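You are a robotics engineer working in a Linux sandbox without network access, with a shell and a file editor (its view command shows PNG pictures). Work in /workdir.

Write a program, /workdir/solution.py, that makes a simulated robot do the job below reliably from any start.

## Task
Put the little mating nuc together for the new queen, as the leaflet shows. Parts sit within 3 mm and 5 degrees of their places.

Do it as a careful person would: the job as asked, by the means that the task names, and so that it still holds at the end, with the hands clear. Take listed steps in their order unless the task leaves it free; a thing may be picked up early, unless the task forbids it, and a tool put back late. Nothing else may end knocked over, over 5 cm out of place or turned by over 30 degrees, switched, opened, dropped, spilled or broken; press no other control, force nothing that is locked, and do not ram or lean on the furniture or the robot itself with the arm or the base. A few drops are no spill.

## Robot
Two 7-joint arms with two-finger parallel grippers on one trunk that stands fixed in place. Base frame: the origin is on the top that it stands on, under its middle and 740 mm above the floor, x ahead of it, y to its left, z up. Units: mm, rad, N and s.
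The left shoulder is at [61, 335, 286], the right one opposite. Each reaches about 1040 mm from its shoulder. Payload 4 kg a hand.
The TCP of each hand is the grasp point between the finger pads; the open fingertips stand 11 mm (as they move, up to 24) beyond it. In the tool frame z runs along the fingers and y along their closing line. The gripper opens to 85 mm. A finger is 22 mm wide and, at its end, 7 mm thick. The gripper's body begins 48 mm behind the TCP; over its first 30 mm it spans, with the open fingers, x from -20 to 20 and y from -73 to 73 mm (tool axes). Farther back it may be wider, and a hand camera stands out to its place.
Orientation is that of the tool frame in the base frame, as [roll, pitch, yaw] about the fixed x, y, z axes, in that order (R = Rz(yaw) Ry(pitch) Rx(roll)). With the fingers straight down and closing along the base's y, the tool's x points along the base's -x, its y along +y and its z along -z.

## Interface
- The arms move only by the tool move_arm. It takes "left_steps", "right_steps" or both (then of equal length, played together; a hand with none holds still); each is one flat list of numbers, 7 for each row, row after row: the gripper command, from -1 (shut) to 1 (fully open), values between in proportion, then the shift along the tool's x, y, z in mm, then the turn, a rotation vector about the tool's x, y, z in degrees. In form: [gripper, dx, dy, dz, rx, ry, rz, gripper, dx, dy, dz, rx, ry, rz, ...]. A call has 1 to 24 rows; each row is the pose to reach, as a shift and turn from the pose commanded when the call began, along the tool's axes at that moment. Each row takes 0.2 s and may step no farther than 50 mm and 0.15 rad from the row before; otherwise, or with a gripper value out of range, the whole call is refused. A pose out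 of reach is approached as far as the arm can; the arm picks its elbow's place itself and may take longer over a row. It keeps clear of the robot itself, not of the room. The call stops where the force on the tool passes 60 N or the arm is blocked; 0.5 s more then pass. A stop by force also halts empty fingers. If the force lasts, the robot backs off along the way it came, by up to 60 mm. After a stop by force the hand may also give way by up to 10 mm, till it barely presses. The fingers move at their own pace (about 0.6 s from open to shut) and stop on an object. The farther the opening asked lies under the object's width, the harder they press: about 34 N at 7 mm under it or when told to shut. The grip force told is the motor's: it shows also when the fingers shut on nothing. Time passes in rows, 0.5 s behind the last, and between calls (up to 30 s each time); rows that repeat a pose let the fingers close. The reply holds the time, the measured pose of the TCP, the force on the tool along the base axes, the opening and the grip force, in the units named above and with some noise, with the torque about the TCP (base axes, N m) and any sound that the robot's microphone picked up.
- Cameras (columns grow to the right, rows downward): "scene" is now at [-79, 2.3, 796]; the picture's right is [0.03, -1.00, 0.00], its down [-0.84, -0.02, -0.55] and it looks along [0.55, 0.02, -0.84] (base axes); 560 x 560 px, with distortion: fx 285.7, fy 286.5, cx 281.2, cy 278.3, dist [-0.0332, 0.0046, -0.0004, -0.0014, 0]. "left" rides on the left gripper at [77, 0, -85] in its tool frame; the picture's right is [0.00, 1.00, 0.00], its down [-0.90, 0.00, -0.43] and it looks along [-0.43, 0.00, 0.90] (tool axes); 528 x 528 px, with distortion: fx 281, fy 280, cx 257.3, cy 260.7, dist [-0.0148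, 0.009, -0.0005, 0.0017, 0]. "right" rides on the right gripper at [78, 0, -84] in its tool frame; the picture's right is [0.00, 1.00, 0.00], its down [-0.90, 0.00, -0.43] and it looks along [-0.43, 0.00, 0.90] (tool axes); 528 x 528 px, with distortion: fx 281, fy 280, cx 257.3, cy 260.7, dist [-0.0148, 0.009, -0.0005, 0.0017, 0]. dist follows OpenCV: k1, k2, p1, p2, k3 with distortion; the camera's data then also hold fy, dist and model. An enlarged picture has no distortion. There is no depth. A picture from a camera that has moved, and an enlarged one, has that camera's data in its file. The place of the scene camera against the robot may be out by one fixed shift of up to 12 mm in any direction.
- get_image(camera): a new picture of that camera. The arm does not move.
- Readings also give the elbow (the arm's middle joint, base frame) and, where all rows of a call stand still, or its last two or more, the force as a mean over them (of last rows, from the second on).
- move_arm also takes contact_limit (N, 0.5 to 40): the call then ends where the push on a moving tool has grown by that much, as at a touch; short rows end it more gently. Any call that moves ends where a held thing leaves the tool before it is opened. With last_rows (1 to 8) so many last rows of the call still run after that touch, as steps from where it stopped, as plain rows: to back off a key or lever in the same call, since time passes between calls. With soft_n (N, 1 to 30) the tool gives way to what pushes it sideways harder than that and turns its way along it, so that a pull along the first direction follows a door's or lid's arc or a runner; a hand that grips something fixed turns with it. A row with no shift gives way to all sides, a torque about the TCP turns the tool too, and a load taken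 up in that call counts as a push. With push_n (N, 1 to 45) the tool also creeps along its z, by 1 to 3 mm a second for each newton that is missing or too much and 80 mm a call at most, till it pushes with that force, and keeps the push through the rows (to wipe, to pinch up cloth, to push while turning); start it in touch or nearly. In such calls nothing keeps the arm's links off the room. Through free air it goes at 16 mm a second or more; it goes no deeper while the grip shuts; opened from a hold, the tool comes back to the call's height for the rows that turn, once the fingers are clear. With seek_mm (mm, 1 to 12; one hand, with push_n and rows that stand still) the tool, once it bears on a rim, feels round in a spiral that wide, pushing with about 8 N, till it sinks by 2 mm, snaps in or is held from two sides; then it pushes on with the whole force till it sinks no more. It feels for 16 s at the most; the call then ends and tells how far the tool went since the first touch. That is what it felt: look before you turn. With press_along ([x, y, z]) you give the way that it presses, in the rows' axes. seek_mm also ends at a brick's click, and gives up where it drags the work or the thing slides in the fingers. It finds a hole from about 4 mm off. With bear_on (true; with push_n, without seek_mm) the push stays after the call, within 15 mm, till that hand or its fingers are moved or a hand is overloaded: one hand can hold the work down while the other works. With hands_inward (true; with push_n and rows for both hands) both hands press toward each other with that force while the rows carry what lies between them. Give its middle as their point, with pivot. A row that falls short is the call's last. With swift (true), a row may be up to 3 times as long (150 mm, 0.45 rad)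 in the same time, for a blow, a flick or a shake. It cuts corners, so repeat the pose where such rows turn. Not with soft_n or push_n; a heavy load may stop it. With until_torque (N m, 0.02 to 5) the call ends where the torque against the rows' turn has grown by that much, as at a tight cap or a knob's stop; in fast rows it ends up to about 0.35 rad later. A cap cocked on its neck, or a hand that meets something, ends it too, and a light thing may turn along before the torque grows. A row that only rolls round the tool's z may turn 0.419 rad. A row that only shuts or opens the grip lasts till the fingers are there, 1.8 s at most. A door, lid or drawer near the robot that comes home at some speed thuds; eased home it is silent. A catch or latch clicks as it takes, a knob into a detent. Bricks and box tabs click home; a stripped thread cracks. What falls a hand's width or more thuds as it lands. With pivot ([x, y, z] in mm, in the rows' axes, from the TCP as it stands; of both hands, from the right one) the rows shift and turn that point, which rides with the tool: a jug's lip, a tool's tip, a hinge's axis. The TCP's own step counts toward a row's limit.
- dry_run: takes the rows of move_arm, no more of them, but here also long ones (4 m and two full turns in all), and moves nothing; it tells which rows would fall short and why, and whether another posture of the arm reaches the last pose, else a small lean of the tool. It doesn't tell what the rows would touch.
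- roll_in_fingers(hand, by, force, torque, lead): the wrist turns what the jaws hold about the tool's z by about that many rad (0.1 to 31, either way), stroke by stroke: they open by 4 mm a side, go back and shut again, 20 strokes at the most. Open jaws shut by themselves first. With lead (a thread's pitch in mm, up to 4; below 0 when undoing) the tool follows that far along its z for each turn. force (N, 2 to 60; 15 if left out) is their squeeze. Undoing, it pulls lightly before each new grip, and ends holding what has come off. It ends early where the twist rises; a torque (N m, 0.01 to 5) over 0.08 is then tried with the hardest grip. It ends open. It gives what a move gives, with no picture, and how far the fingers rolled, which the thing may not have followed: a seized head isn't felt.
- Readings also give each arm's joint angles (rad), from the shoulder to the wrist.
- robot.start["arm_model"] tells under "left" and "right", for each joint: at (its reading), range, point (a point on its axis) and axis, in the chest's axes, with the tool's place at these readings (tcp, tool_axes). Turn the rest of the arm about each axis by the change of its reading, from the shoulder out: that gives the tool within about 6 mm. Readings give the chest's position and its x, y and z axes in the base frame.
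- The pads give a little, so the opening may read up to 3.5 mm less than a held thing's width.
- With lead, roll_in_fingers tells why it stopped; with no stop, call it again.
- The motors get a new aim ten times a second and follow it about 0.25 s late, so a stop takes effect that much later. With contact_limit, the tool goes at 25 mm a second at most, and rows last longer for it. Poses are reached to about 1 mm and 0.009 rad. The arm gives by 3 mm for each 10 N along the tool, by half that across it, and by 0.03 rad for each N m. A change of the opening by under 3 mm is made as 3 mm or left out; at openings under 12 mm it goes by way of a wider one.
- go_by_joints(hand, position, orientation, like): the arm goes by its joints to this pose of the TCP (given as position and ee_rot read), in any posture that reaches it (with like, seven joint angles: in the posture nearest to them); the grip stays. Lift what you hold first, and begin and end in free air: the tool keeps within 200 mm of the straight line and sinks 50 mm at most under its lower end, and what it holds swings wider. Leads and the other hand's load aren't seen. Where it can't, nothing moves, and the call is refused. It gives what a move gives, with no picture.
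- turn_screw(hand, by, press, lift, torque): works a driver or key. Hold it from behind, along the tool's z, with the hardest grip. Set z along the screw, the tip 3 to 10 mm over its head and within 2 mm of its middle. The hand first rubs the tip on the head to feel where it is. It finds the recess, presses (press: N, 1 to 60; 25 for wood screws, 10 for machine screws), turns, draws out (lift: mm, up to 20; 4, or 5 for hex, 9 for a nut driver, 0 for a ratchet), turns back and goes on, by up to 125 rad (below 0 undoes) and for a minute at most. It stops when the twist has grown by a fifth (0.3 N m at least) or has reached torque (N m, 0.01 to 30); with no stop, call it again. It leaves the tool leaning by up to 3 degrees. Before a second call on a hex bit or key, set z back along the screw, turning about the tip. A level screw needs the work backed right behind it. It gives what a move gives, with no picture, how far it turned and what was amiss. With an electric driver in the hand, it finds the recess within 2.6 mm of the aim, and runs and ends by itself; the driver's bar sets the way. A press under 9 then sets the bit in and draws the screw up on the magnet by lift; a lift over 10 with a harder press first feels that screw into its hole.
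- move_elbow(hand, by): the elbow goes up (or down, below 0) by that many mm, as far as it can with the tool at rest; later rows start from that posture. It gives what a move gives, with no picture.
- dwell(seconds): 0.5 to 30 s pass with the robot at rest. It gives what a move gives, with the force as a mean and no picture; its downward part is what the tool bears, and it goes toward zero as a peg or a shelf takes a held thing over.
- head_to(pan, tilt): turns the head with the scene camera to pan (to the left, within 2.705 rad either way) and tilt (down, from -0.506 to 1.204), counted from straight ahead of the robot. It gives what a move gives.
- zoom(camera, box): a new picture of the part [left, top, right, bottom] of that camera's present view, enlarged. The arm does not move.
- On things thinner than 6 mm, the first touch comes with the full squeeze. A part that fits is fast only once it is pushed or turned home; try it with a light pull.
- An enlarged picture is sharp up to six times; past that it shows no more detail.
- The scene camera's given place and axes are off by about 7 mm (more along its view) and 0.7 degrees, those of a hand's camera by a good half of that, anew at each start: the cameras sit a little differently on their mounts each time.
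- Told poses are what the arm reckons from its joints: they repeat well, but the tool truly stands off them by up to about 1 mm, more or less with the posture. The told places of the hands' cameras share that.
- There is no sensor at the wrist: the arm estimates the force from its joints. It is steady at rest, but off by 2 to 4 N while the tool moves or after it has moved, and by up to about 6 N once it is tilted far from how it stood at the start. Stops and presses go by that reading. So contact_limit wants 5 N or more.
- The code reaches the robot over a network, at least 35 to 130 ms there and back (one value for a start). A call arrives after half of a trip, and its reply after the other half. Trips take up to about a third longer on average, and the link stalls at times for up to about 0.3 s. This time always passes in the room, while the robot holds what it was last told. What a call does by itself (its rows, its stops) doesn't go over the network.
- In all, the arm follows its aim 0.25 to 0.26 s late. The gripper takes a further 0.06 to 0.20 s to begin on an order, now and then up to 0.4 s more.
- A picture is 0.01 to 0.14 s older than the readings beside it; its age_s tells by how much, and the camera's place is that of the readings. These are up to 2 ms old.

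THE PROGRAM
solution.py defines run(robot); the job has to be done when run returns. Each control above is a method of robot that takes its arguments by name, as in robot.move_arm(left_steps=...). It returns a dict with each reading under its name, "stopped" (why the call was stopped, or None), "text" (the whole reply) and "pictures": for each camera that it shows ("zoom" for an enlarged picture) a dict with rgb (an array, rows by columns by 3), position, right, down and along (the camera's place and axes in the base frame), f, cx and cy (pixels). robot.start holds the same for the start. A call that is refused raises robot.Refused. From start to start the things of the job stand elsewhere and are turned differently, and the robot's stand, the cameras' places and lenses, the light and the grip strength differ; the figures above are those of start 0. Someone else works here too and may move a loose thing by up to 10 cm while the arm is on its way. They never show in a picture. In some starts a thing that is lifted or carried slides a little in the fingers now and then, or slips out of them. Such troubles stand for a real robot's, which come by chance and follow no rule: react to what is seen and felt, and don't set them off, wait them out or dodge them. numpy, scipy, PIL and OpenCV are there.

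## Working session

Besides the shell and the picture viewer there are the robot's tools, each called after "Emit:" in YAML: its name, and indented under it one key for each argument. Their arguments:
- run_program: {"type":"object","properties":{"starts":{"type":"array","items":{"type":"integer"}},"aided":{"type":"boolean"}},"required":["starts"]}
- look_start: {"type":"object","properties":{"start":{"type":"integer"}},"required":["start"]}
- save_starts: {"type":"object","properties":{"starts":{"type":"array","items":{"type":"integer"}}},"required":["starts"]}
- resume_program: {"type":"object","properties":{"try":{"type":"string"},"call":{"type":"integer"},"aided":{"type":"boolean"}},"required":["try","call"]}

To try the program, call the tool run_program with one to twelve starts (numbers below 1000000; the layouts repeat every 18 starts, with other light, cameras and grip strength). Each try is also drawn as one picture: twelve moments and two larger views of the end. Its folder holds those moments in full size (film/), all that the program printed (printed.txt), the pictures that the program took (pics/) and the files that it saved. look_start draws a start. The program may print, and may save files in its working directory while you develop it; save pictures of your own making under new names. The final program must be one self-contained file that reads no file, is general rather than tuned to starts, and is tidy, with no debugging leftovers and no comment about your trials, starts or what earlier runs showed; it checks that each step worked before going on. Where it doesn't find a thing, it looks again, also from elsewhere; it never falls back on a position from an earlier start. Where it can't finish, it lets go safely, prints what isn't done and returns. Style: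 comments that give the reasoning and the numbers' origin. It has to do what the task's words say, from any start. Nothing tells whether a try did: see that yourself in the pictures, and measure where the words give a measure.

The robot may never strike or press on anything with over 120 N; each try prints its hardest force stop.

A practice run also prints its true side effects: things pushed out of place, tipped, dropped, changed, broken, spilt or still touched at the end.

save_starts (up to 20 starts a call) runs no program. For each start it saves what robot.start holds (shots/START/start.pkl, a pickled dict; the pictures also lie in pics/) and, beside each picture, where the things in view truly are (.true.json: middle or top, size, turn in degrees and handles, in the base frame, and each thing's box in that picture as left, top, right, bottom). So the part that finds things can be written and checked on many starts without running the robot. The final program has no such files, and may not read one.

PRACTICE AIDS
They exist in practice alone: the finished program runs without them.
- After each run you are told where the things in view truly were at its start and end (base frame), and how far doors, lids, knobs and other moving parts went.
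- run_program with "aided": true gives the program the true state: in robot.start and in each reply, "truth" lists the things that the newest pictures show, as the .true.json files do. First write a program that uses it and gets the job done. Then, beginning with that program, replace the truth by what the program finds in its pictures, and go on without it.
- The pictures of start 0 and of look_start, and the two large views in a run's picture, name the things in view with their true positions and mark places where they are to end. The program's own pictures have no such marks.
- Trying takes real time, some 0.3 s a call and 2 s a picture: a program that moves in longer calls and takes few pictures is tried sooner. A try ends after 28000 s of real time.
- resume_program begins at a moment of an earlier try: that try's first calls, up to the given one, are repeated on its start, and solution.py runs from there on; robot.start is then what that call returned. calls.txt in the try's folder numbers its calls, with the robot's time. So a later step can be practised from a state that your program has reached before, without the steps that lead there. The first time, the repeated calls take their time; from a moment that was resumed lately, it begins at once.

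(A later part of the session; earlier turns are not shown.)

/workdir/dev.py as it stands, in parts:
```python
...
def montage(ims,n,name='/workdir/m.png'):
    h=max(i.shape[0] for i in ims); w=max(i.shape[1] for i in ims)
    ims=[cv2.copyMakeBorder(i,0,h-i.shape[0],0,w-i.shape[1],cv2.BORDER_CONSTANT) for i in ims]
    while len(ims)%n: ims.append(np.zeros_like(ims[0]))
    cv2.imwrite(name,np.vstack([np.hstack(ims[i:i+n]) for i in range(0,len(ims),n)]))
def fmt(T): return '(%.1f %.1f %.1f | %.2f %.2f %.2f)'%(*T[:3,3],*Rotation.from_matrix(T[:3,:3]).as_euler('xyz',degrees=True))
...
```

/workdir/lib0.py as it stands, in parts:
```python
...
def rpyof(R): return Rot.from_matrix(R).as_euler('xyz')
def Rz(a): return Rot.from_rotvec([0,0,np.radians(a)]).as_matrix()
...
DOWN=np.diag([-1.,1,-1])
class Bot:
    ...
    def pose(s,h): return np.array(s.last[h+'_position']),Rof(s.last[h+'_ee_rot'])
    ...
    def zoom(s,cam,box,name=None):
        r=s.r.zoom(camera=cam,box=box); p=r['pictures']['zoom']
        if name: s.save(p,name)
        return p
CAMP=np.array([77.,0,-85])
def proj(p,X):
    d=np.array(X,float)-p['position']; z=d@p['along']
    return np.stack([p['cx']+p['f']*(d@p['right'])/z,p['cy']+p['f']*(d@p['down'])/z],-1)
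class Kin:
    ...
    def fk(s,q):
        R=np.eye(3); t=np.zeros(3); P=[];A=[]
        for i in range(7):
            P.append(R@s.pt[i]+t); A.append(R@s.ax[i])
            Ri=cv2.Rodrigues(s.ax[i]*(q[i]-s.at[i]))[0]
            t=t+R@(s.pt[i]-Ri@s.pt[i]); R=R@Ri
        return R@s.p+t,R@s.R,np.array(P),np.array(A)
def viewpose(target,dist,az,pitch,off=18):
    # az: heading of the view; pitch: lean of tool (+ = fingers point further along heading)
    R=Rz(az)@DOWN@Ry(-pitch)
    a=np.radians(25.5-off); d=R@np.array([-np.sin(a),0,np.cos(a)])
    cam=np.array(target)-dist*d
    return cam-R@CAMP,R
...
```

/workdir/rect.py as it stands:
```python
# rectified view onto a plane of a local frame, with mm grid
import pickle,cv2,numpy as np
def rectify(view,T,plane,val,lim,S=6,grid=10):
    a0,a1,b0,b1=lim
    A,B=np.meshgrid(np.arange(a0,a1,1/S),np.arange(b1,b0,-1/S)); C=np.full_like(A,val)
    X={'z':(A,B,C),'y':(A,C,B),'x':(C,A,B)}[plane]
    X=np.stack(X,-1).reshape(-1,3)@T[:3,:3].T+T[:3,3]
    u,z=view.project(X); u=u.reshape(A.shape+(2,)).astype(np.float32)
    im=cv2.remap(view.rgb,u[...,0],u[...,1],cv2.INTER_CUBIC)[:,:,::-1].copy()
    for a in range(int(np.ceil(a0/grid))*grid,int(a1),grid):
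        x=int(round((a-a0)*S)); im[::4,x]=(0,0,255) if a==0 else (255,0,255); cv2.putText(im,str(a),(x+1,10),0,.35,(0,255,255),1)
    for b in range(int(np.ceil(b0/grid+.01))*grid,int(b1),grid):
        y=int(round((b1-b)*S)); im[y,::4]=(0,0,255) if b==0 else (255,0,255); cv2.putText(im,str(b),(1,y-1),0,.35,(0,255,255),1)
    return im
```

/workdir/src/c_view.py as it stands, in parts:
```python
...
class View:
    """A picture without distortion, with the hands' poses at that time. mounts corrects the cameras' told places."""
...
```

View /workdir/m.png

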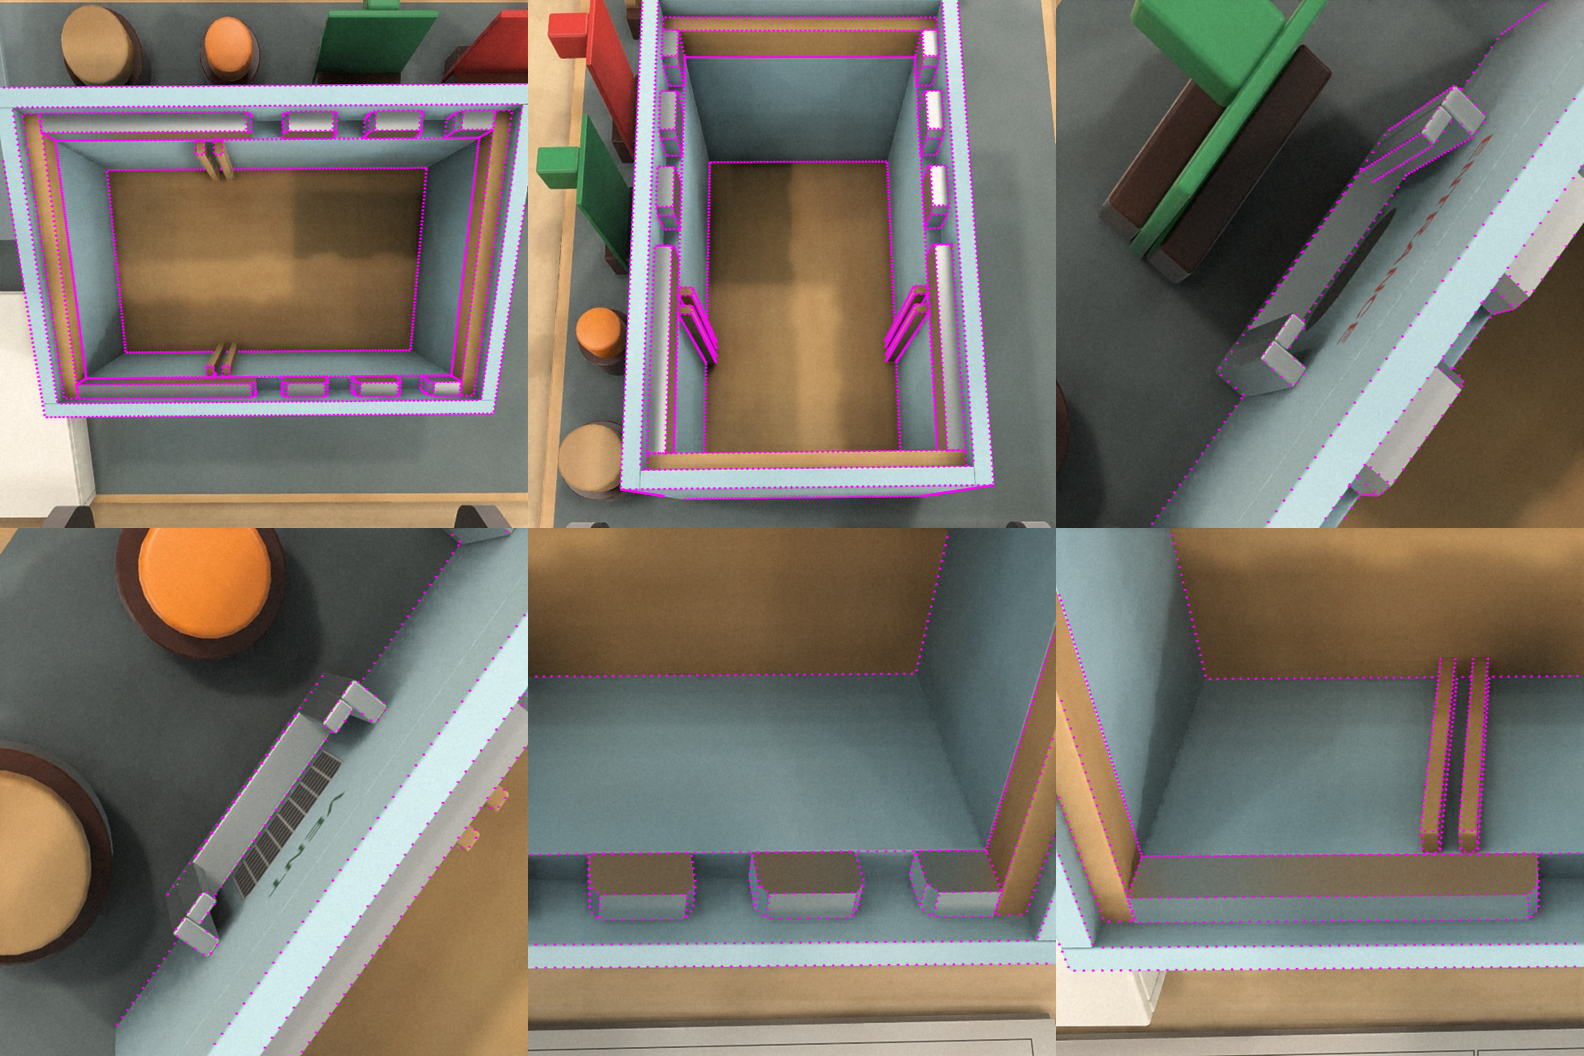

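```bash
cd /workdir; cat > lib1.py <<'E'
def kin_ik(K,p,R,q,it=40):
    q=np.array(q,float)
    for i in range(it):
        p0,R0,P,A=K.fk(q)
        e=np.r_[(p-p0)/300,Rot.from_matrix(R@R0.T).as_rotvec()]
        J=np.vstack([np.cross(A,p0-P).T/300,A.T])
        if np.linalg.norm(e)>.4: e*=.4/np.linalg.norm(e)
        Jp=J.T@np.linalg.inv(J@J.T+1e-3*np.eye(6))
        dq=Jp@e
        if i<it-8: n=np.zeros(7); n[2]=-.3*q[2]; dq+=n-Jp@J@n
        q=q+dq; q[:6]=np.clip(q[:6],K.lim[:6,0]+.1,K.lim[:6,1]-.1)
    q[6]=(q[6]+np.pi)%(2*np.pi)-np.pi
    p0,R0,_,_=K.fk(q)
    return q,np.linalg.norm(p-p0)+100*np.linalg.norm(Rot.from_matrix(R@R0.T).as_rotvec())
def rec(b,cam,name,target=None,rad=None,pic=None):
    if target is None: box=[0,0,528,528]
    else:
        if cam=='scene': p=b.r.start['pictures']['scene']
        else:
            t,R=b.pose(cam); p=dict(position=t+R@CAMP,right=R@[0,1,0],down=R@[-.902,0,-.432],along=R@[-.432,0,.902],f=281,cx=257,cy=261)
        u=proj(p,target); r=min(264,max(44,rad*p['f']/((np.array(target)-p['position'])@p['along']))); u=np.clip(u,r,528-r)
        box=[float(x) for x in (u[0]-r,u[1]-r,u[0]+r,u[1]+r)]
    r=b.r.zoom(camera=cam,box=box); pic=r.pop('pictures')['zoom']
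    pickle.dump((pic,cam,r),open(name+'.pk2','wb'))
E
cat lib0.py lib1.py > solution.py; cat >> solution.py <<'E'
def run(robot):
    b=Bot(robot); t0=time.time(); K={h:Kin(robot.start,h) for h in ('left','right')}
    tr={t['name']:t for t in robot.start['truth']}
    print('start',time.strftime('%X'),tr['nuc board'])
    log=[]
    def jgo(h,p,R):
        q,e=kin_ik(K[h],np.array(p,float),R,[0,.5,0,1.4,0,1.2,0])
        if e>3 or abs(q[6])>3: print('no ik',h,p,e,q); return False
        c=b.last['clock']; t=time.time()
        try: b.last=robot.go_by_joints(hand=h,position=[float(x) for x in p],orientation=[float(x) for x in rpyof(R)],like=[float(x) for x in q])
        except robot.Refused as ex: print('refused',ex); return False
        print('jgo',h,np.round(q,2),b.last[h+'_joint angles'],'err',np.round(b.pose(h)[0]-p,1),'sim %.1f real %.1f'%(b.last['clock']-c,time.time()-t),b.last['stopped'])
        return True
    def go(h,p,R):
        q0=b.last[h+'_joint angles']; c=b.last['clock']; t=time.time()
        b.go(h,p,R); log.append((h,q0,p,R,b.last[h+'_joint angles']))
        print('go',h,b.last[h+'_joint angles'],'err',np.round(b.pose(h)[0]-p,1),np.round(np.degrees(Rot.from_matrix(b.pose(h)[1]@R.T).as_rotvec()),2),'sim %.1f real %.1f'%(b.last['clock']-c,time.time()-t))
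    bd=tr['nuc board']; B=lambda x,y,z: np.array([*bd['centre'][:2],0])+Rz(bd['yaw'])@[x,y,z]; a=bd['yaw']
    rec(b,'scene','scene',B(0,0,40),480)
    # survey from above
    jgo('right',B(-250,-30,330),Rz(a+90)@DOWN); rec(b,'right','R0'); rec(b,'right','R0z',B(-230,0,40),220)
    jgo('left',B(200,-30,330),Rz(a+90)@DOWN); rec(b,'left','L0'); rec(b,'left','L0z',B(230,0,40),220)
    rec(b,'scene','scene2',B(0,0,40),480)
    def near(h,tag,c,az,pitch,dist=220):
        p,R=viewpose(c,dist,az,pitch); go(h,p,R)
        for n in ('entrance slide','vent slide','cell plug','feed hole cork'):
            if n in tr and np.linalg.norm(np.array(tr[n]['centre'])-c)<110: rec(b,h,f'{tag}_{n[:4]}',tr[n]['centre'],60)
        rec(b,h,tag,c,160)
    c=B(80,-100,20)
    near('left','L1',c,a+90,-7,280); near('left','L2',c,a+20,0,280)
    go('left',B(330,60,330),Rz(a+20)@DOWN)
    c=np.array(tr['entrance slide']['centre'])
    near('right','R1',c,a+90,-7,280); near('right','R2',c,a+160,-7,280)
    pickle.dump(log,open('log.pkl','wb'))
    print('end',time.strftime('%X'),b.last['clock'])
E
```

```text
(no output)
```

Emit:
run_program:
  starts: [2,4,13,7]
  aided: true

```text
start 2: the program ran to its end; ended at 32 s after 23 calls; force stops 0; side effects: none; picture: runs/006_start2/film.png
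truly, at the start (base frame, mm): nuc body middle [421.0, 95.0, 63.0], turned 56.0 degrees; queen excluder middle [277.0, -275.0, 52.0], turned 45.0 degrees; fondant feeder middle [211.0, -122.0, 46.0], turned -136.0 degrees; comb frame middle [400.0, -152.0, 48.0], turned 45.0 degrees; comb frame middle [359.0, -193.0, 48.0], turned 45.0 degrees; comb frame middle [317.0, -234.0, 48.0], turned 45.0 degrees; entrance slide middle [329.0, -67.0, 12.0], turned 145.0 degrees; vent slide middle [503.0, -47.0, 17.0], turned 159.0 degrees; crown board middle [727.0, 157.0, 28.0], turned 45.0 degrees; cell plug middle [564.0, 7.0, 19.0], turned 46.0 degrees; feed hole cork middle [639.0, 23.0, 33.0], turned 45.0 degrees; nuc roof middle [610.0, 274.0, 36.0], turned 45.0 degrees; nuc leaflet middle [233.0, 257.0, 133.0], turned 43.0 degrees; nuc board middle [470.0, 25.0, 16.0], turned 45.0 degrees
truly, at the end (base frame, mm): nuc body middle [421.0, 95.0, 63.0], turned 56.0 degrees; queen excluder middle [277.0, -275.0, 52.0], turned 45.0 degrees; fondant feeder middle [211.0, -122.0, 46.0], turned -136.0 degrees; comb frame middle [400.0, -152.0, 48.0], turned 45.0 degrees; comb frame middle [359.0, -193.0, 48.0], turned 45.0 degrees; comb frame middle [317.0, -234.0, 48.0], turned 45.0 degrees; entrance slide middle [329.0, -67.0, 12.0], turned 145.0 degrees; vent slide middle [503.0, -47.0, 17.0], turned 159.0 degrees; crown board middle [727.0, 157.0, 28.0], turned 45.0 degrees; cell plug middle [564.0, 7.0, 19.0], turned 46.0 degrees; feed hole cork middle [639.0, 23.0, 33.0], turned 45.0 degrees; nuc roof middle [610.0, 274.0, 36.0], turned 45.0 degrees; nuc board middle [470.0, 25.0, 16.0], turned 45.0 degrees; nuc leaflet middle [233.0, 257.0, 133.0], turned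 43.0 degrees; red t-shirt middle [599.0, 554.0, 32.0], its own corners (two of the hem, then the upper outer ends) [[659.0, 502.0, 1.0], [601.0, 546.0, 1.0], [634.0, 659.0, 1.0], [584.0, 461.0, 1.0]], the middle of its top edge [556.0, 629.0, 5.0], 20% lying open
start 10:20:06 {'name': 'nuc board', 'centre': [470.0, 25.0, 16.0], 'size': [860.0, 320.0, 31.0], 'yaw': 45.0, 'tilt': 0, 'foot_top_z': [0.0, 31.0]}
jgo right [ 0.55 -0.02 -0.    1.81 -0.    1.36 -1.33] [0.278, -0.016, -0.264, 1.803, -0.005, 1.351, -1.321] err [-0.4 -0.3 -0.4] sim 12.3 real 51.3 None
jgo left [ 0.31  0.76 -0.    0.65  0.    1.73  0.47] [0.316, 0.761, 0.023, 0.654, -0.019, 1.724, 0.482] err [-0.5 -0.  -0.4] sim 6.9 real 29.2 None
go left [0.476, 0.599, -0.019, 1.365, -0.024, 1.061, 0.309] err [ 0.4 -0.2  0.2] [ 0.15 -0.14 -0.3 ] sim 1.8 real 7.2
go left [0.361, 0.853, -0.278, 0.876, 0.208, 1.436, 1.429] err [ 0.2  1.1 -0. ] [-0.07  0.13  0.18] sim 2.9 real 11.8
go left [-0.042, 0.784, -0.286, 0.635, 0.199, 1.744, 1.873] err [-0.9 -0.3  0.4] [-0.22  0.2   0.29] sim 2.4 real 9.7
go right [0.71, 0.354, -0.419, 1.848, 0.297, 1.031, -2.059] err [ 1.2 -0.6 -0. ] [-0.1   0.27 -0.24] sim 2.6 real 11.5
go right [0.305, 0.141, -0.654, 2.143, 0.208, 0.794, -0.653] err [-1.3  1.1 -0.1] [-0.21 -0.03  0.07] sim 3.4 real 14.5
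end 10:22:50 32.3

start 4: the program ran to its end; ended at 32 s after 25 calls; force stops 0; side effects: none; picture: runs/006_start4/film.png
truly, at the start (base frame, mm): nuc body middle [442.0, 76.0, 63.0], turned 45.0 degrees; queen excluder middle [283.0, -257.0, 52.0], turned 45.0 degrees; fondant feeder middle [189.0, -154.0, 46.0], turned 100.0 degrees; comb frame middle [405.0, -134.0, 48.0], turned 45.0 degrees; comb frame middle [364.0, -175.0, 48.0], turned 45.0 degrees; comb frame middle [323.0, -216.0, 48.0], turned 45.0 degrees; entrance slide middle [426.0, -241.0, 7.0], turned 12.0 degrees; vent slide middle [512.0, -21.0, 12.0], turned -10.0 degrees; crown board middle [730.0, 177.0, 28.0], turned 45.0 degrees; cell plug middle [560.0, 18.0, 26.0], turned -86.0 degrees; feed hole cork middle [643.0, 43.0, 33.0], turned 45.0 degrees; nuc roof middle [612.0, 294.0, 36.0], turned 45.0 degrees; nuc board middle [474.0, 43.0, 16.0], turned 45.0 degrees; nuc leaflet middle [223.0, 230.0, 133.0], turned 51.0 degrees
truly, at the end (base frame, mm): nuc body middle [442.0, 76.0, 63.0], turned 45.0 degrees; queen excluder middle [283.0, -257.0, 52.0], turned 45.0 degrees; fondant feeder middle [189.0, -154.0, 46.0], turned 100.0 degrees; comb frame middle [405.0, -134.0, 48.0], turned 45.0 degrees; comb frame middle [364.0, -175.0, 48.0], turned 45.0 degrees; comb frame middle [323.0, -216.0, 48.0], turned 45.0 degrees; entrance slide middle [426.0, -241.0, 7.0], turned 12.0 degrees; vent slide middle [512.0, -21.0, 12.0], turned -10.0 degrees; crown board middle [730.0, 177.0, 28.0], turned 45.0 degrees; cell plug middle [560.0, 18.0, 26.0], turned -86.0 degrees; feed hole cork middle [643.0, 43.0, 33.0], turned 45.0 degrees; nuc roof middle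 [612.0, 294.0, 36.0], turned 45.0 degrees; nuc board middle [474.0, 43.0, 16.0], turned 45.0 degrees; red t-shirt middle [599.0, 554.0, 32.0], its own corners (two of the hem, then the upper outer ends) [[659.0, 502.0, 1.0], [601.0, 546.0, 1.0], [634.0, 659.0, 1.0], [584.0, 461.0, 1.0]], the middle of its top edge [556.0, 629.0, 5.0], 20% lying open
start 10:20:12 {'name': 'nuc board', 'centre': [474.0, 43.0, 16.0], 'size': [860.0, 320.0, 31.0], 'yaw': 45.0, 'tilt': 0, 'foot_top_z': [0.0, 31.0]}
jgo right [ 0.59  0.01 -0.    1.78 -0.    1.36 -1.38] [0.831, 0.005, 0.241, 1.782, 0.0, 1.354, -1.377] err [ 0.1 -0.  -0.1] sim 11.8 real 49.1 None
jgo left [ 0.28  0.76 -0.    0.66  0.    1.72  0.51] [0.283, 0.761, 0.016, 0.653, -0.016, 1.73, 0.51] err [-0.3  0.2 -0.6] sim 6.7 real 27.3 None
go left [0.442, 0.586, -0.024, 1.386, -0.017, 1.049, 0.335] err [ 0.6 -0.   0.6] [ 0.35 -0.5  -0.19] sim 1.9 real 7.3
go left [0.321, 0.843, -0.29, 0.901, 0.209, 1.424, 1.461] err [ 0.2  0.8 -0.7] [-0.38  0.4  -0.11] sim 3.1 real 11.4
go left [-0.066, 0.791, -0.29, 0.618, 0.209, 1.749, 1.901] err [-1.2 -1.7  1. ] [ 0.09 -0.07  0.06] sim 3.4 real 12.2
go right [0.73, 0.213, 0.284, 2.039, 0.07, 0.86, -1.285] err [-0.2  0.   0.1] [ 0.19  0.06 -0.08] sim 1.5 real 6.6
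go right [0.339, 0.089, 0.192, 2.19, -0.079, 0.745, 0.346] err [ 0.6  0.4 -0.2] [ 0.09 -0.14  0.21] sim 2.9 real 11.3
end 10:22:54 31.3

start 13: the program ran to its end; ended at 32 s after 31 calls; force stops 0; side effects: none; picture: runs/006_start13/film.png
truly, at the start (base frame, mm): nuc body middle [419.0, 88.0, 63.0], turned 48.0 degrees; queen excluder middle [289.0, -264.0, 52.0], turned 46.0 degrees; fondant feeder middle [146.0, -56.0, 44.0], turned -50.0 degrees; comb frame middle [409.0, -139.0, 48.0], turned 46.0 degrees; comb frame middle [369.0, -181.0, 48.0], turned 46.0 degrees; comb frame middle [329.0, -223.0, 48.0], turned 46.0 degrees; entrance slide middle [594.0, -38.0, 21.0], turned 104.0 degrees; vent slide middle [509.0, -38.0, 21.0], turned -175.0 degrees; crown board middle [731.0, 176.0, 28.0], turned 46.0 degrees; cell plug middle [567.0, 1.0, 26.0], turned -47.0 degrees; feed hole cork middle [645.0, 41.0, 33.0], turned 46.0 degrees; nuc roof middle [612.0, 291.0, 36.0], turned 46.0 degrees; nuc leaflet middle [256.0, 244.0, 133.0], turned 42.0 degrees; nuc board middle [477.0, 39.0, 16.0], turned 46.0 degrees
truly, at the end (base frame, mm): nuc body middle [419.0, 88.0, 63.0], turned 48.0 degrees; queen excluder middle [289.0, -264.0, 52.0], turned 46.0 degrees; fondant feeder middle [146.0, -56.0, 44.0], turned -50.0 degrees; comb frame middle [409.0, -139.0, 48.0], turned 46.0 degrees; comb frame middle [369.0, -181.0, 48.0], turned 46.0 degrees; comb frame middle [329.0, -223.0, 48.0], turned 46.0 degrees; entrance slide middle [594.0, -38.0, 21.0], turned 104.0 degrees; vent slide middle [509.0, -38.0, 21.0], turned -175.0 degrees; crown board middle [731.0, 176.0, 28.0], turned 46.0 degrees; cell plug middle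 [567.0, 1.0, 26.0], turned -47.0 degrees; feed hole cork middle [645.0, 41.0, 33.0], turned 46.0 degrees; nuc roof middle [612.0, 291.0, 36.0], turned 46.0 degrees; nuc board middle [477.0, 39.0, 16.0], turned 46.0 degrees; red t-shirt middle [599.0, 554.0, 32.0], its own corners (two of the hem, then the upper outer ends) [[658.0, 502.0, 1.0], [601.0, 546.0, 1.0], [634.0, 659.0, 1.0], [584.0, 461.0, 1.0]], the middle of its top edge [556.0, 629.0, 5.0], 20% lying open; nuc leaflet middle [256.0, 244.0, 133.0], turned 42.0 degrees
start 10:20:11 {'name': 'nuc board', 'centre': [477.0, 39.0, 16.0], 'size': [860.0, 320.0, 31.0], 'yaw': 46.0, 'tilt': 0, 'foot_top_z': [0.0, 31.0]}
jgo right [ 0.56  0.02 -0.    1.77 -0.    1.36 -1.33] [0.426, 0.019, -0.138, 1.766, 0.003, 1.353, -1.33] err [ 0.5  0.2 -0.1] sim 11.8 real 47.8 None
jgo left [ 0.28  0.76 -0.    0.65  0.    1.73  0.49] [0.29, 0.763, 0.03, 0.649, -0.021, 1.73, 0.497] err [-0.2  0.1 -0.1] sim 6.8 real 28.0 None
go left [0.429, 0.595, -0.045, 1.374, -0.007, 1.054, 0.302] err [ 0.7  0.  -0. ] [ 0.12 -0.26  0.14] sim 1.9 real 7.2
go left [0.323, 0.853, -0.305, 0.885, 0.227, 1.435, 1.435] err [-0.7 -0.2 -0.7] [-0.07  0.26 -0.19] sim 3.0 real 11.3
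go left [-0.077, 0.794, -0.311, 0.618, 0.216, 1.754, 1.887] err [-0.3  0.4  0.2] [-0.31  0.3  -0.13] sim 2.6 real 9.4
go right [0.618, 0.745, -0.093, 1.094, 0.19, 1.3, -1.508] err [-0.3 -0.7 -1.1] [-0.18  0.27 -0.16] sim 2.4 real 9.8
go right [0.232, 0.599, -0.464, 1.435, 0.321, 1.051, -0.297] err [-0.  -0.1  0.4] [-0.06 -0.34  0.1 ] sim 3.1 real 11.4
end 10:23:00 31.6

start 7: the program ran to its end; ended at 31 s after 25 calls; force stops 0; side effects: none; picture: runs/006_start7/film.png
truly, at the start (base frame, mm): nuc body middle [419.0, 0.0, 63.0], turned 90.0 degrees; queen excluder middle [540.0, -348.0, 52.0], turned 90.0 degrees; fondant feeder middle [379.0, -372.0, 46.0], turned -117.0 degrees; comb frame middle [540.0, -175.0, 48.0], turned 90.0 degrees; comb frame middle [540.0, -233.0, 48.0], turned 90.0 degrees; comb frame middle [540.0, -291.0, 48.0], turned 90.0 degrees; entrance slide middle [591.0, -95.0, 46.0], turned 90.0 degrees; vent slide middle [546.0, 10.0, 22.0], turned -19.0 degrees; crown board middle [553.0, 275.0, 28.0], turned 90.0 degrees; cell plug middle [530.0, 97.0, 26.0], turned -128.0 degrees; feed hole cork middle [585.0, 118.0, 33.0], turned 90.0 degrees; nuc roof middle [387.0, 275.0, 36.0], turned 90.0 degrees; nuc board middle [465.0, 0.0, 16.0], turned 90.0 degrees; nuc leaflet middle [163.0, -47.0, 133.0], turned 88.0 degrees
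truly, at the end (base frame, mm): nuc body middle [419.0, 0.0, 63.0], turned 90.0 degrees; queen excluder middle [540.0, -348.0, 52.0], turned 90.0 degrees; fondant feeder middle [379.0, -372.0, 46.0], turned -117.0 degrees; comb frame middle [540.0, -175.0, 48.0], turned 90.0 degrees; comb frame middle [540.0, -233.0, 48.0], turned 90.0 degrees; comb frame middle [540.0, -291.0, 48.0], turned 90.0 degrees; entrance slide middle [591.0, -95.0, 46.0], turned 90.0 degrees; vent slide middle [546.0, 10.0, 22.0], turned -19.0 degrees; crown board middle [553.0, 275.0, 28.0], turned 90.0 degrees; cell plug middle [530.0, 97.0, 26.0], turned -128.0 degrees; feed hole cork middle [585.0, 118.0, 33.0], turned 90.0 degrees; nuc roof middle [387.0, 275.0, 36.0], turned 90.0 degrees; nuc board middle [465.0, 0.0, 16.0], turned 90.0 degrees; red t-shirt middle [182.0, 466.0, 32.0], its own corners (two of the hem, then the upper outer ends) [[261.0, 470.0, 1.0], [189.0, 462.0, 1.0], [133.0, 564.0, 1.0], [237.0, 389.0, 1.0]], the middle of its top edge [98.0, 488.0, 5.0], 20% lying open; nuc leaflet middle [163.0, -47.0, 133.0], turned 88.0 degrees
start 10:20:12 {'name': 'nuc board', 'centre': [465.0, 0.0, 16.0], 'size': [860.0, 320.0, 31.0], 'yaw': 90.0, 'tilt': 0, 'foot_top_z': [0.0, 31.0]}
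jgo right [ 0.18  0.32 -0.    1.4   0.    1.42 -0.18] [0.171, 0.318, -0.012, 1.4, 0.005, 1.424, -0.185] err [-0.2 -0.1 -0.1] sim 8.5 real 33.8 None
jgo left [ 0.29  0.35 -0.    1.36 -0.    1.44 -0.29] [0.276, 0.347, -0.019, 1.358, 0.007, 1.438, -0.295] err [-0.  -0.5 -0.4] sim 9.1 real 37.0 None
go left [0.527, 0.487, -0.035, 1.562, 0.096, 0.991, -0.611] err [ 0.4  0.1 -0.6] [-0.03  0.12  0.28] sim 1.8 real 7.1
go left [0.215, 0.634, -0.346, 1.309, 0.218, 1.232, 0.654] err [0.6 0.4 1.7] [ 0.11 -0.3  -0.07] sim 2.9 real 11.0
go left [-0.278, 0.101, -0.305, 1.684, 0.031, 1.361, 1.192] err [-0.3 -0.1 -0.4] [-0.01  0.02 -0.07] sim 2.6 real 10.1
go right [0.466, 0.49, -0.047, 1.463, 0.091, 1.08, -0.545] err [ 0.6 -0.   0.6] [ 0.09 -0.1   0.01] sim 2.3 real 10.5
go right [0.049, 0.583, -0.386, 1.354, 0.129, 1.161, 0.81] err [-0.6  0.2 -0. ] [-0.15 -0.04  0.18] sim 3.4 real 13.5
end 10:22:45 30.6
```

```bash
cd /workdir; cat >> dev.py <<'E'
def tools_of(r):
    return {h:pose(r[h+'_position'],Rotation.from_euler('xyz',r[h+'_ee_rot']).as_matrix()) for h in ('left','right')},{h:r[h+'_opening'] for h in ('left','right')}
def pk2(path,mounts):
    pic,cam,r=pickle.load(open(path+'.pk2','rb'))
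    v=View(pic,cam,*tools_of(r),mounts); v.reply=r; v.name=os.path.basename(path); return v
def newmounts(): return {c:np.eye(4) for c in ('left','right','scene')}
def label(im,t):
    im=im.copy(); cv2.putText(im,t,(4,16),0,.55,(0,255,255),1); return im
E
cat > t5.py <<'E'
from dev import *
ims=[]
for s in (2,4,13,7):
    for n in ('L1','L2','R1'):
        v=pk2(f'runs/006_start{s}/{n}',newmounts()); ims.append(label(v.rgb[:,:,::-1],f'{s} {n}'))
montage(ims,3)
E
python3 t5.py; ls runs/006_start13/*.pk2 | xargs -n1 basename | tr '\n' ' '
```

```text
L0.pk2 L0z.pk2 L1.pk2 L1_cell.pk2 L1_entr.pk2 L1_feed.pk2 L2.pk2 L2_cell.pk2 L2_entr.pk2 L2_feed.pk2 R0.pk2 R0z.pk2 R1.pk2 R1_cell.pk2 R1_entr.pk2 R1_feed.pk2 R1_vent.pk2 R2.pk2 R2_cell.pk2 R2_entr.pk2 R2_feed.pk2 R2_vent.pk2 scene.pk2 scene2.pk2 Traceback (most recent call last):
  File "/workdir/t5.py", line 5, in <module>
    v=pk2(f'runs/006_start{s}/{n}',newmounts()); ims.append(label(v.rgb[:,:,::-1],f'{s} {n}'))
  File "/workdir/dev.py", line 30, in pk2
    v=View(pic,cam,*tools_of(r),mounts); v.reply=r; v.name=os.path.basename(path); return v
                    ~~~~~~~~^^^
  File "/workdir/dev.py", line 27, in tools_of
    return {h:pose(r[h+'_position'],Rotation.from_euler('xyz',r[h+'_ee_rot']).as_matrix()) for h in ('left','right')},{h:r[h+'_opening'] for h in ('left','right')}
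                   ~^^^^^^^^^^^^^^^
KeyError: 'left_position'
```

View /workdir/m.png

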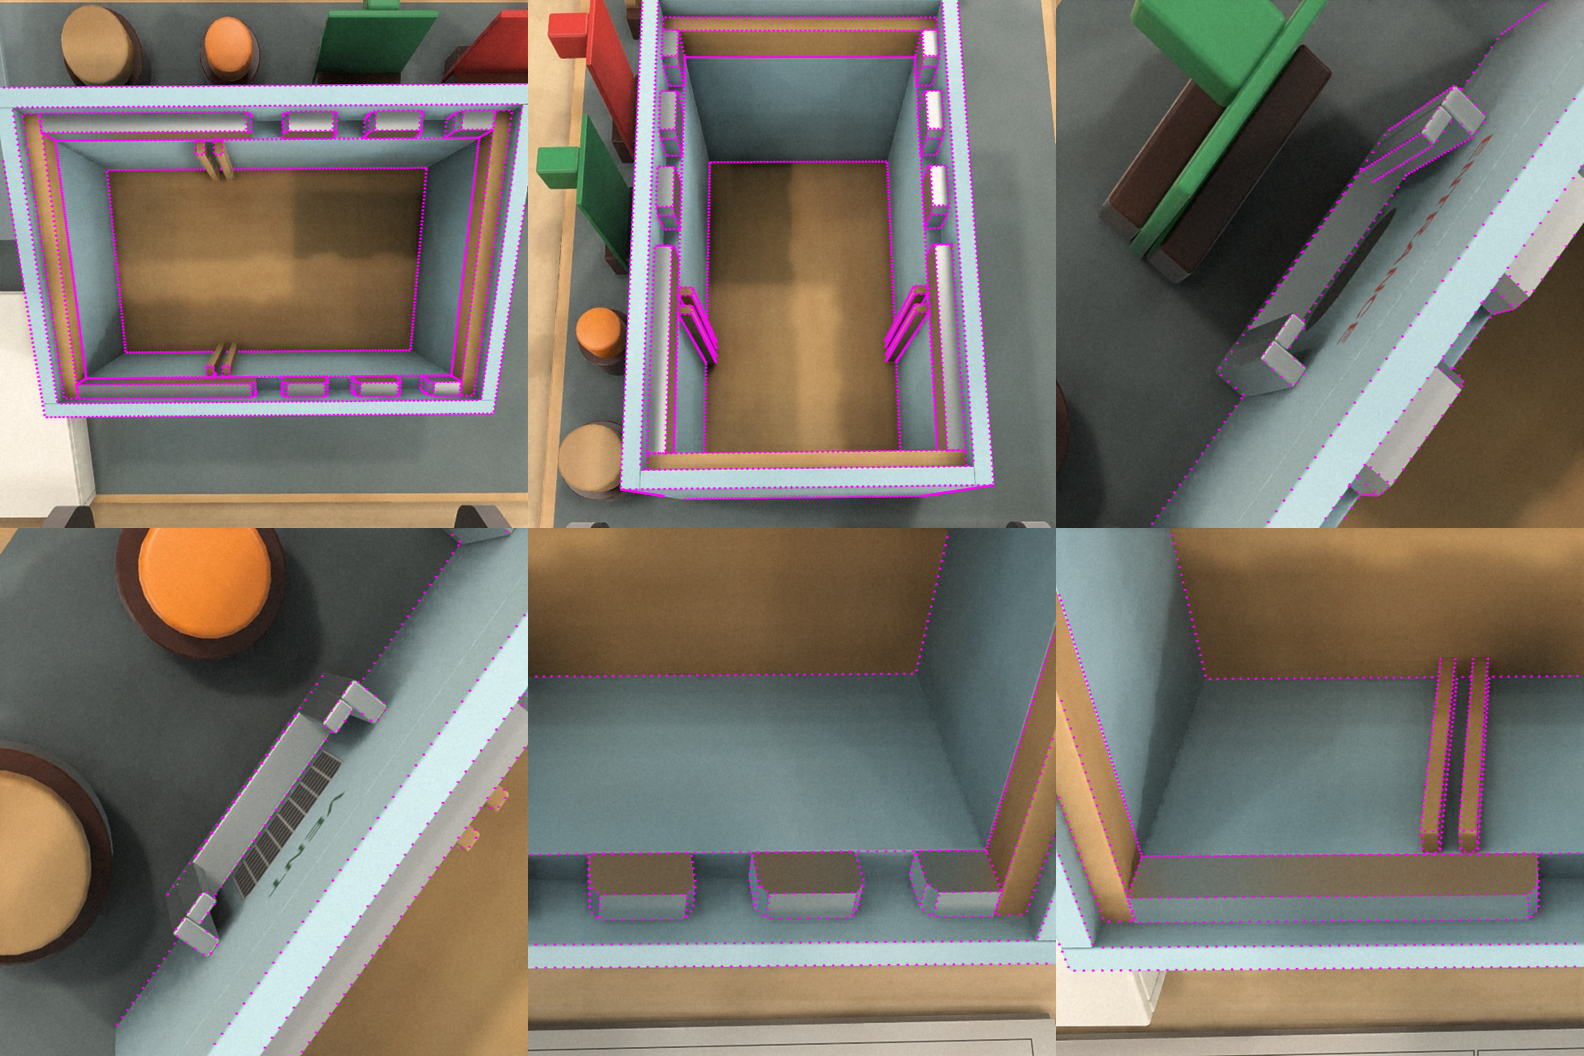

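```bash
cd /workdir; python3 - <<'E'
from dev import *
pic,cam,r=pickle.load(open('runs/006_start2/L1.pk2','rb')); print({k:(v if k!='truth' else v[:2]) for k,v in r.items()})
for s in range(0,18,3):
    d=pickle.load(open(f'shots/{s}/start.pkl','rb')); T,_=tools_of(d)
    for h in T:
        v=View(d['pictures'][h],h,{}, {}, newmounts()); print(s,h,fmt(inv(T[h])@v.told),end=' ')
    print()
E
```

```text
{'stopped': None, 'text': '1.55 times; it has an f, cx and cy of its own', '1.55 times; it has an f, cx and cy of its own': '', 'truth': [{'name': 'nuc body', 'centre': [421.0, 95.0, 63.0], 'size': [216.0, 144.0, 107.0], 'yaw': 56.0, 'tilt': 0, 'foot_top_z': [9.0, 116.0]}, {'name': 'queen excluder', 'centre': [277.0, -275.0, 52.0], 'size': [12.0, 106.0, 85.0], 'yaw': 45.0, 'tilt': 2, 'foot_top_z': [9.0, 94.0]}]}
0 left (76.3 -0.6 -85.4 | -25.56 -0.10 90.03) 0 right (76.8 -1.0 -83.9 | -25.56 -0.05 89.99) 
3 left (74.0 -0.0 -78.0 | -25.47 0.08 90.03) 3 right (78.2 0.0 -84.2 | -25.55 0.07 90.01) 
6 left (76.2 -0.3 -85.1 | -25.52 0.09 90.02) 6 right (75.8 -0.3 -83.9 | -25.54 0.03 90.02) 
9 left (77.4 0.3 -85.5 | -25.51 -0.16 89.97) 9 right (77.8 0.4 -84.1 | -25.54 -0.13 90.01) 
12 left (77.6 -0.3 -85.4 | -25.52 0.07 89.98) 12 right (78.4 0.3 -83.6 | -25.51 0.02 90.01) 
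15 left (77.7 0.1 -85.3 | -25.49 0.08 90.10) 15 right (78.4 0.3 -84.2 | -25.51 0.08 90.20) 
```

```bash
cd /workdir; python3 - <<'E'
s=open('dev.py').read()
s=s.replace("""    v=View(pic,cam,*tools_of(r),mounts); v.reply""","""    v=View(pic,cam,{},{},mounts)
    if cam!='scene':
        st=int(os.path.dirname(path).split('start')[1]); d=pickle.load(open(f'/workdir/shots/{st}/start.pkl','rb'))
        m0=inv(tools_of(d)[0][cam])@View(d['pictures'][cam],cam,{},{},mounts).told
        v.tools={cam:v.told@inv(m0)}; v.openings={cam:85}
    v.reply""")
open('dev.py','w').write(s)
E
python3 t5.py
```

```text
(no output)
```

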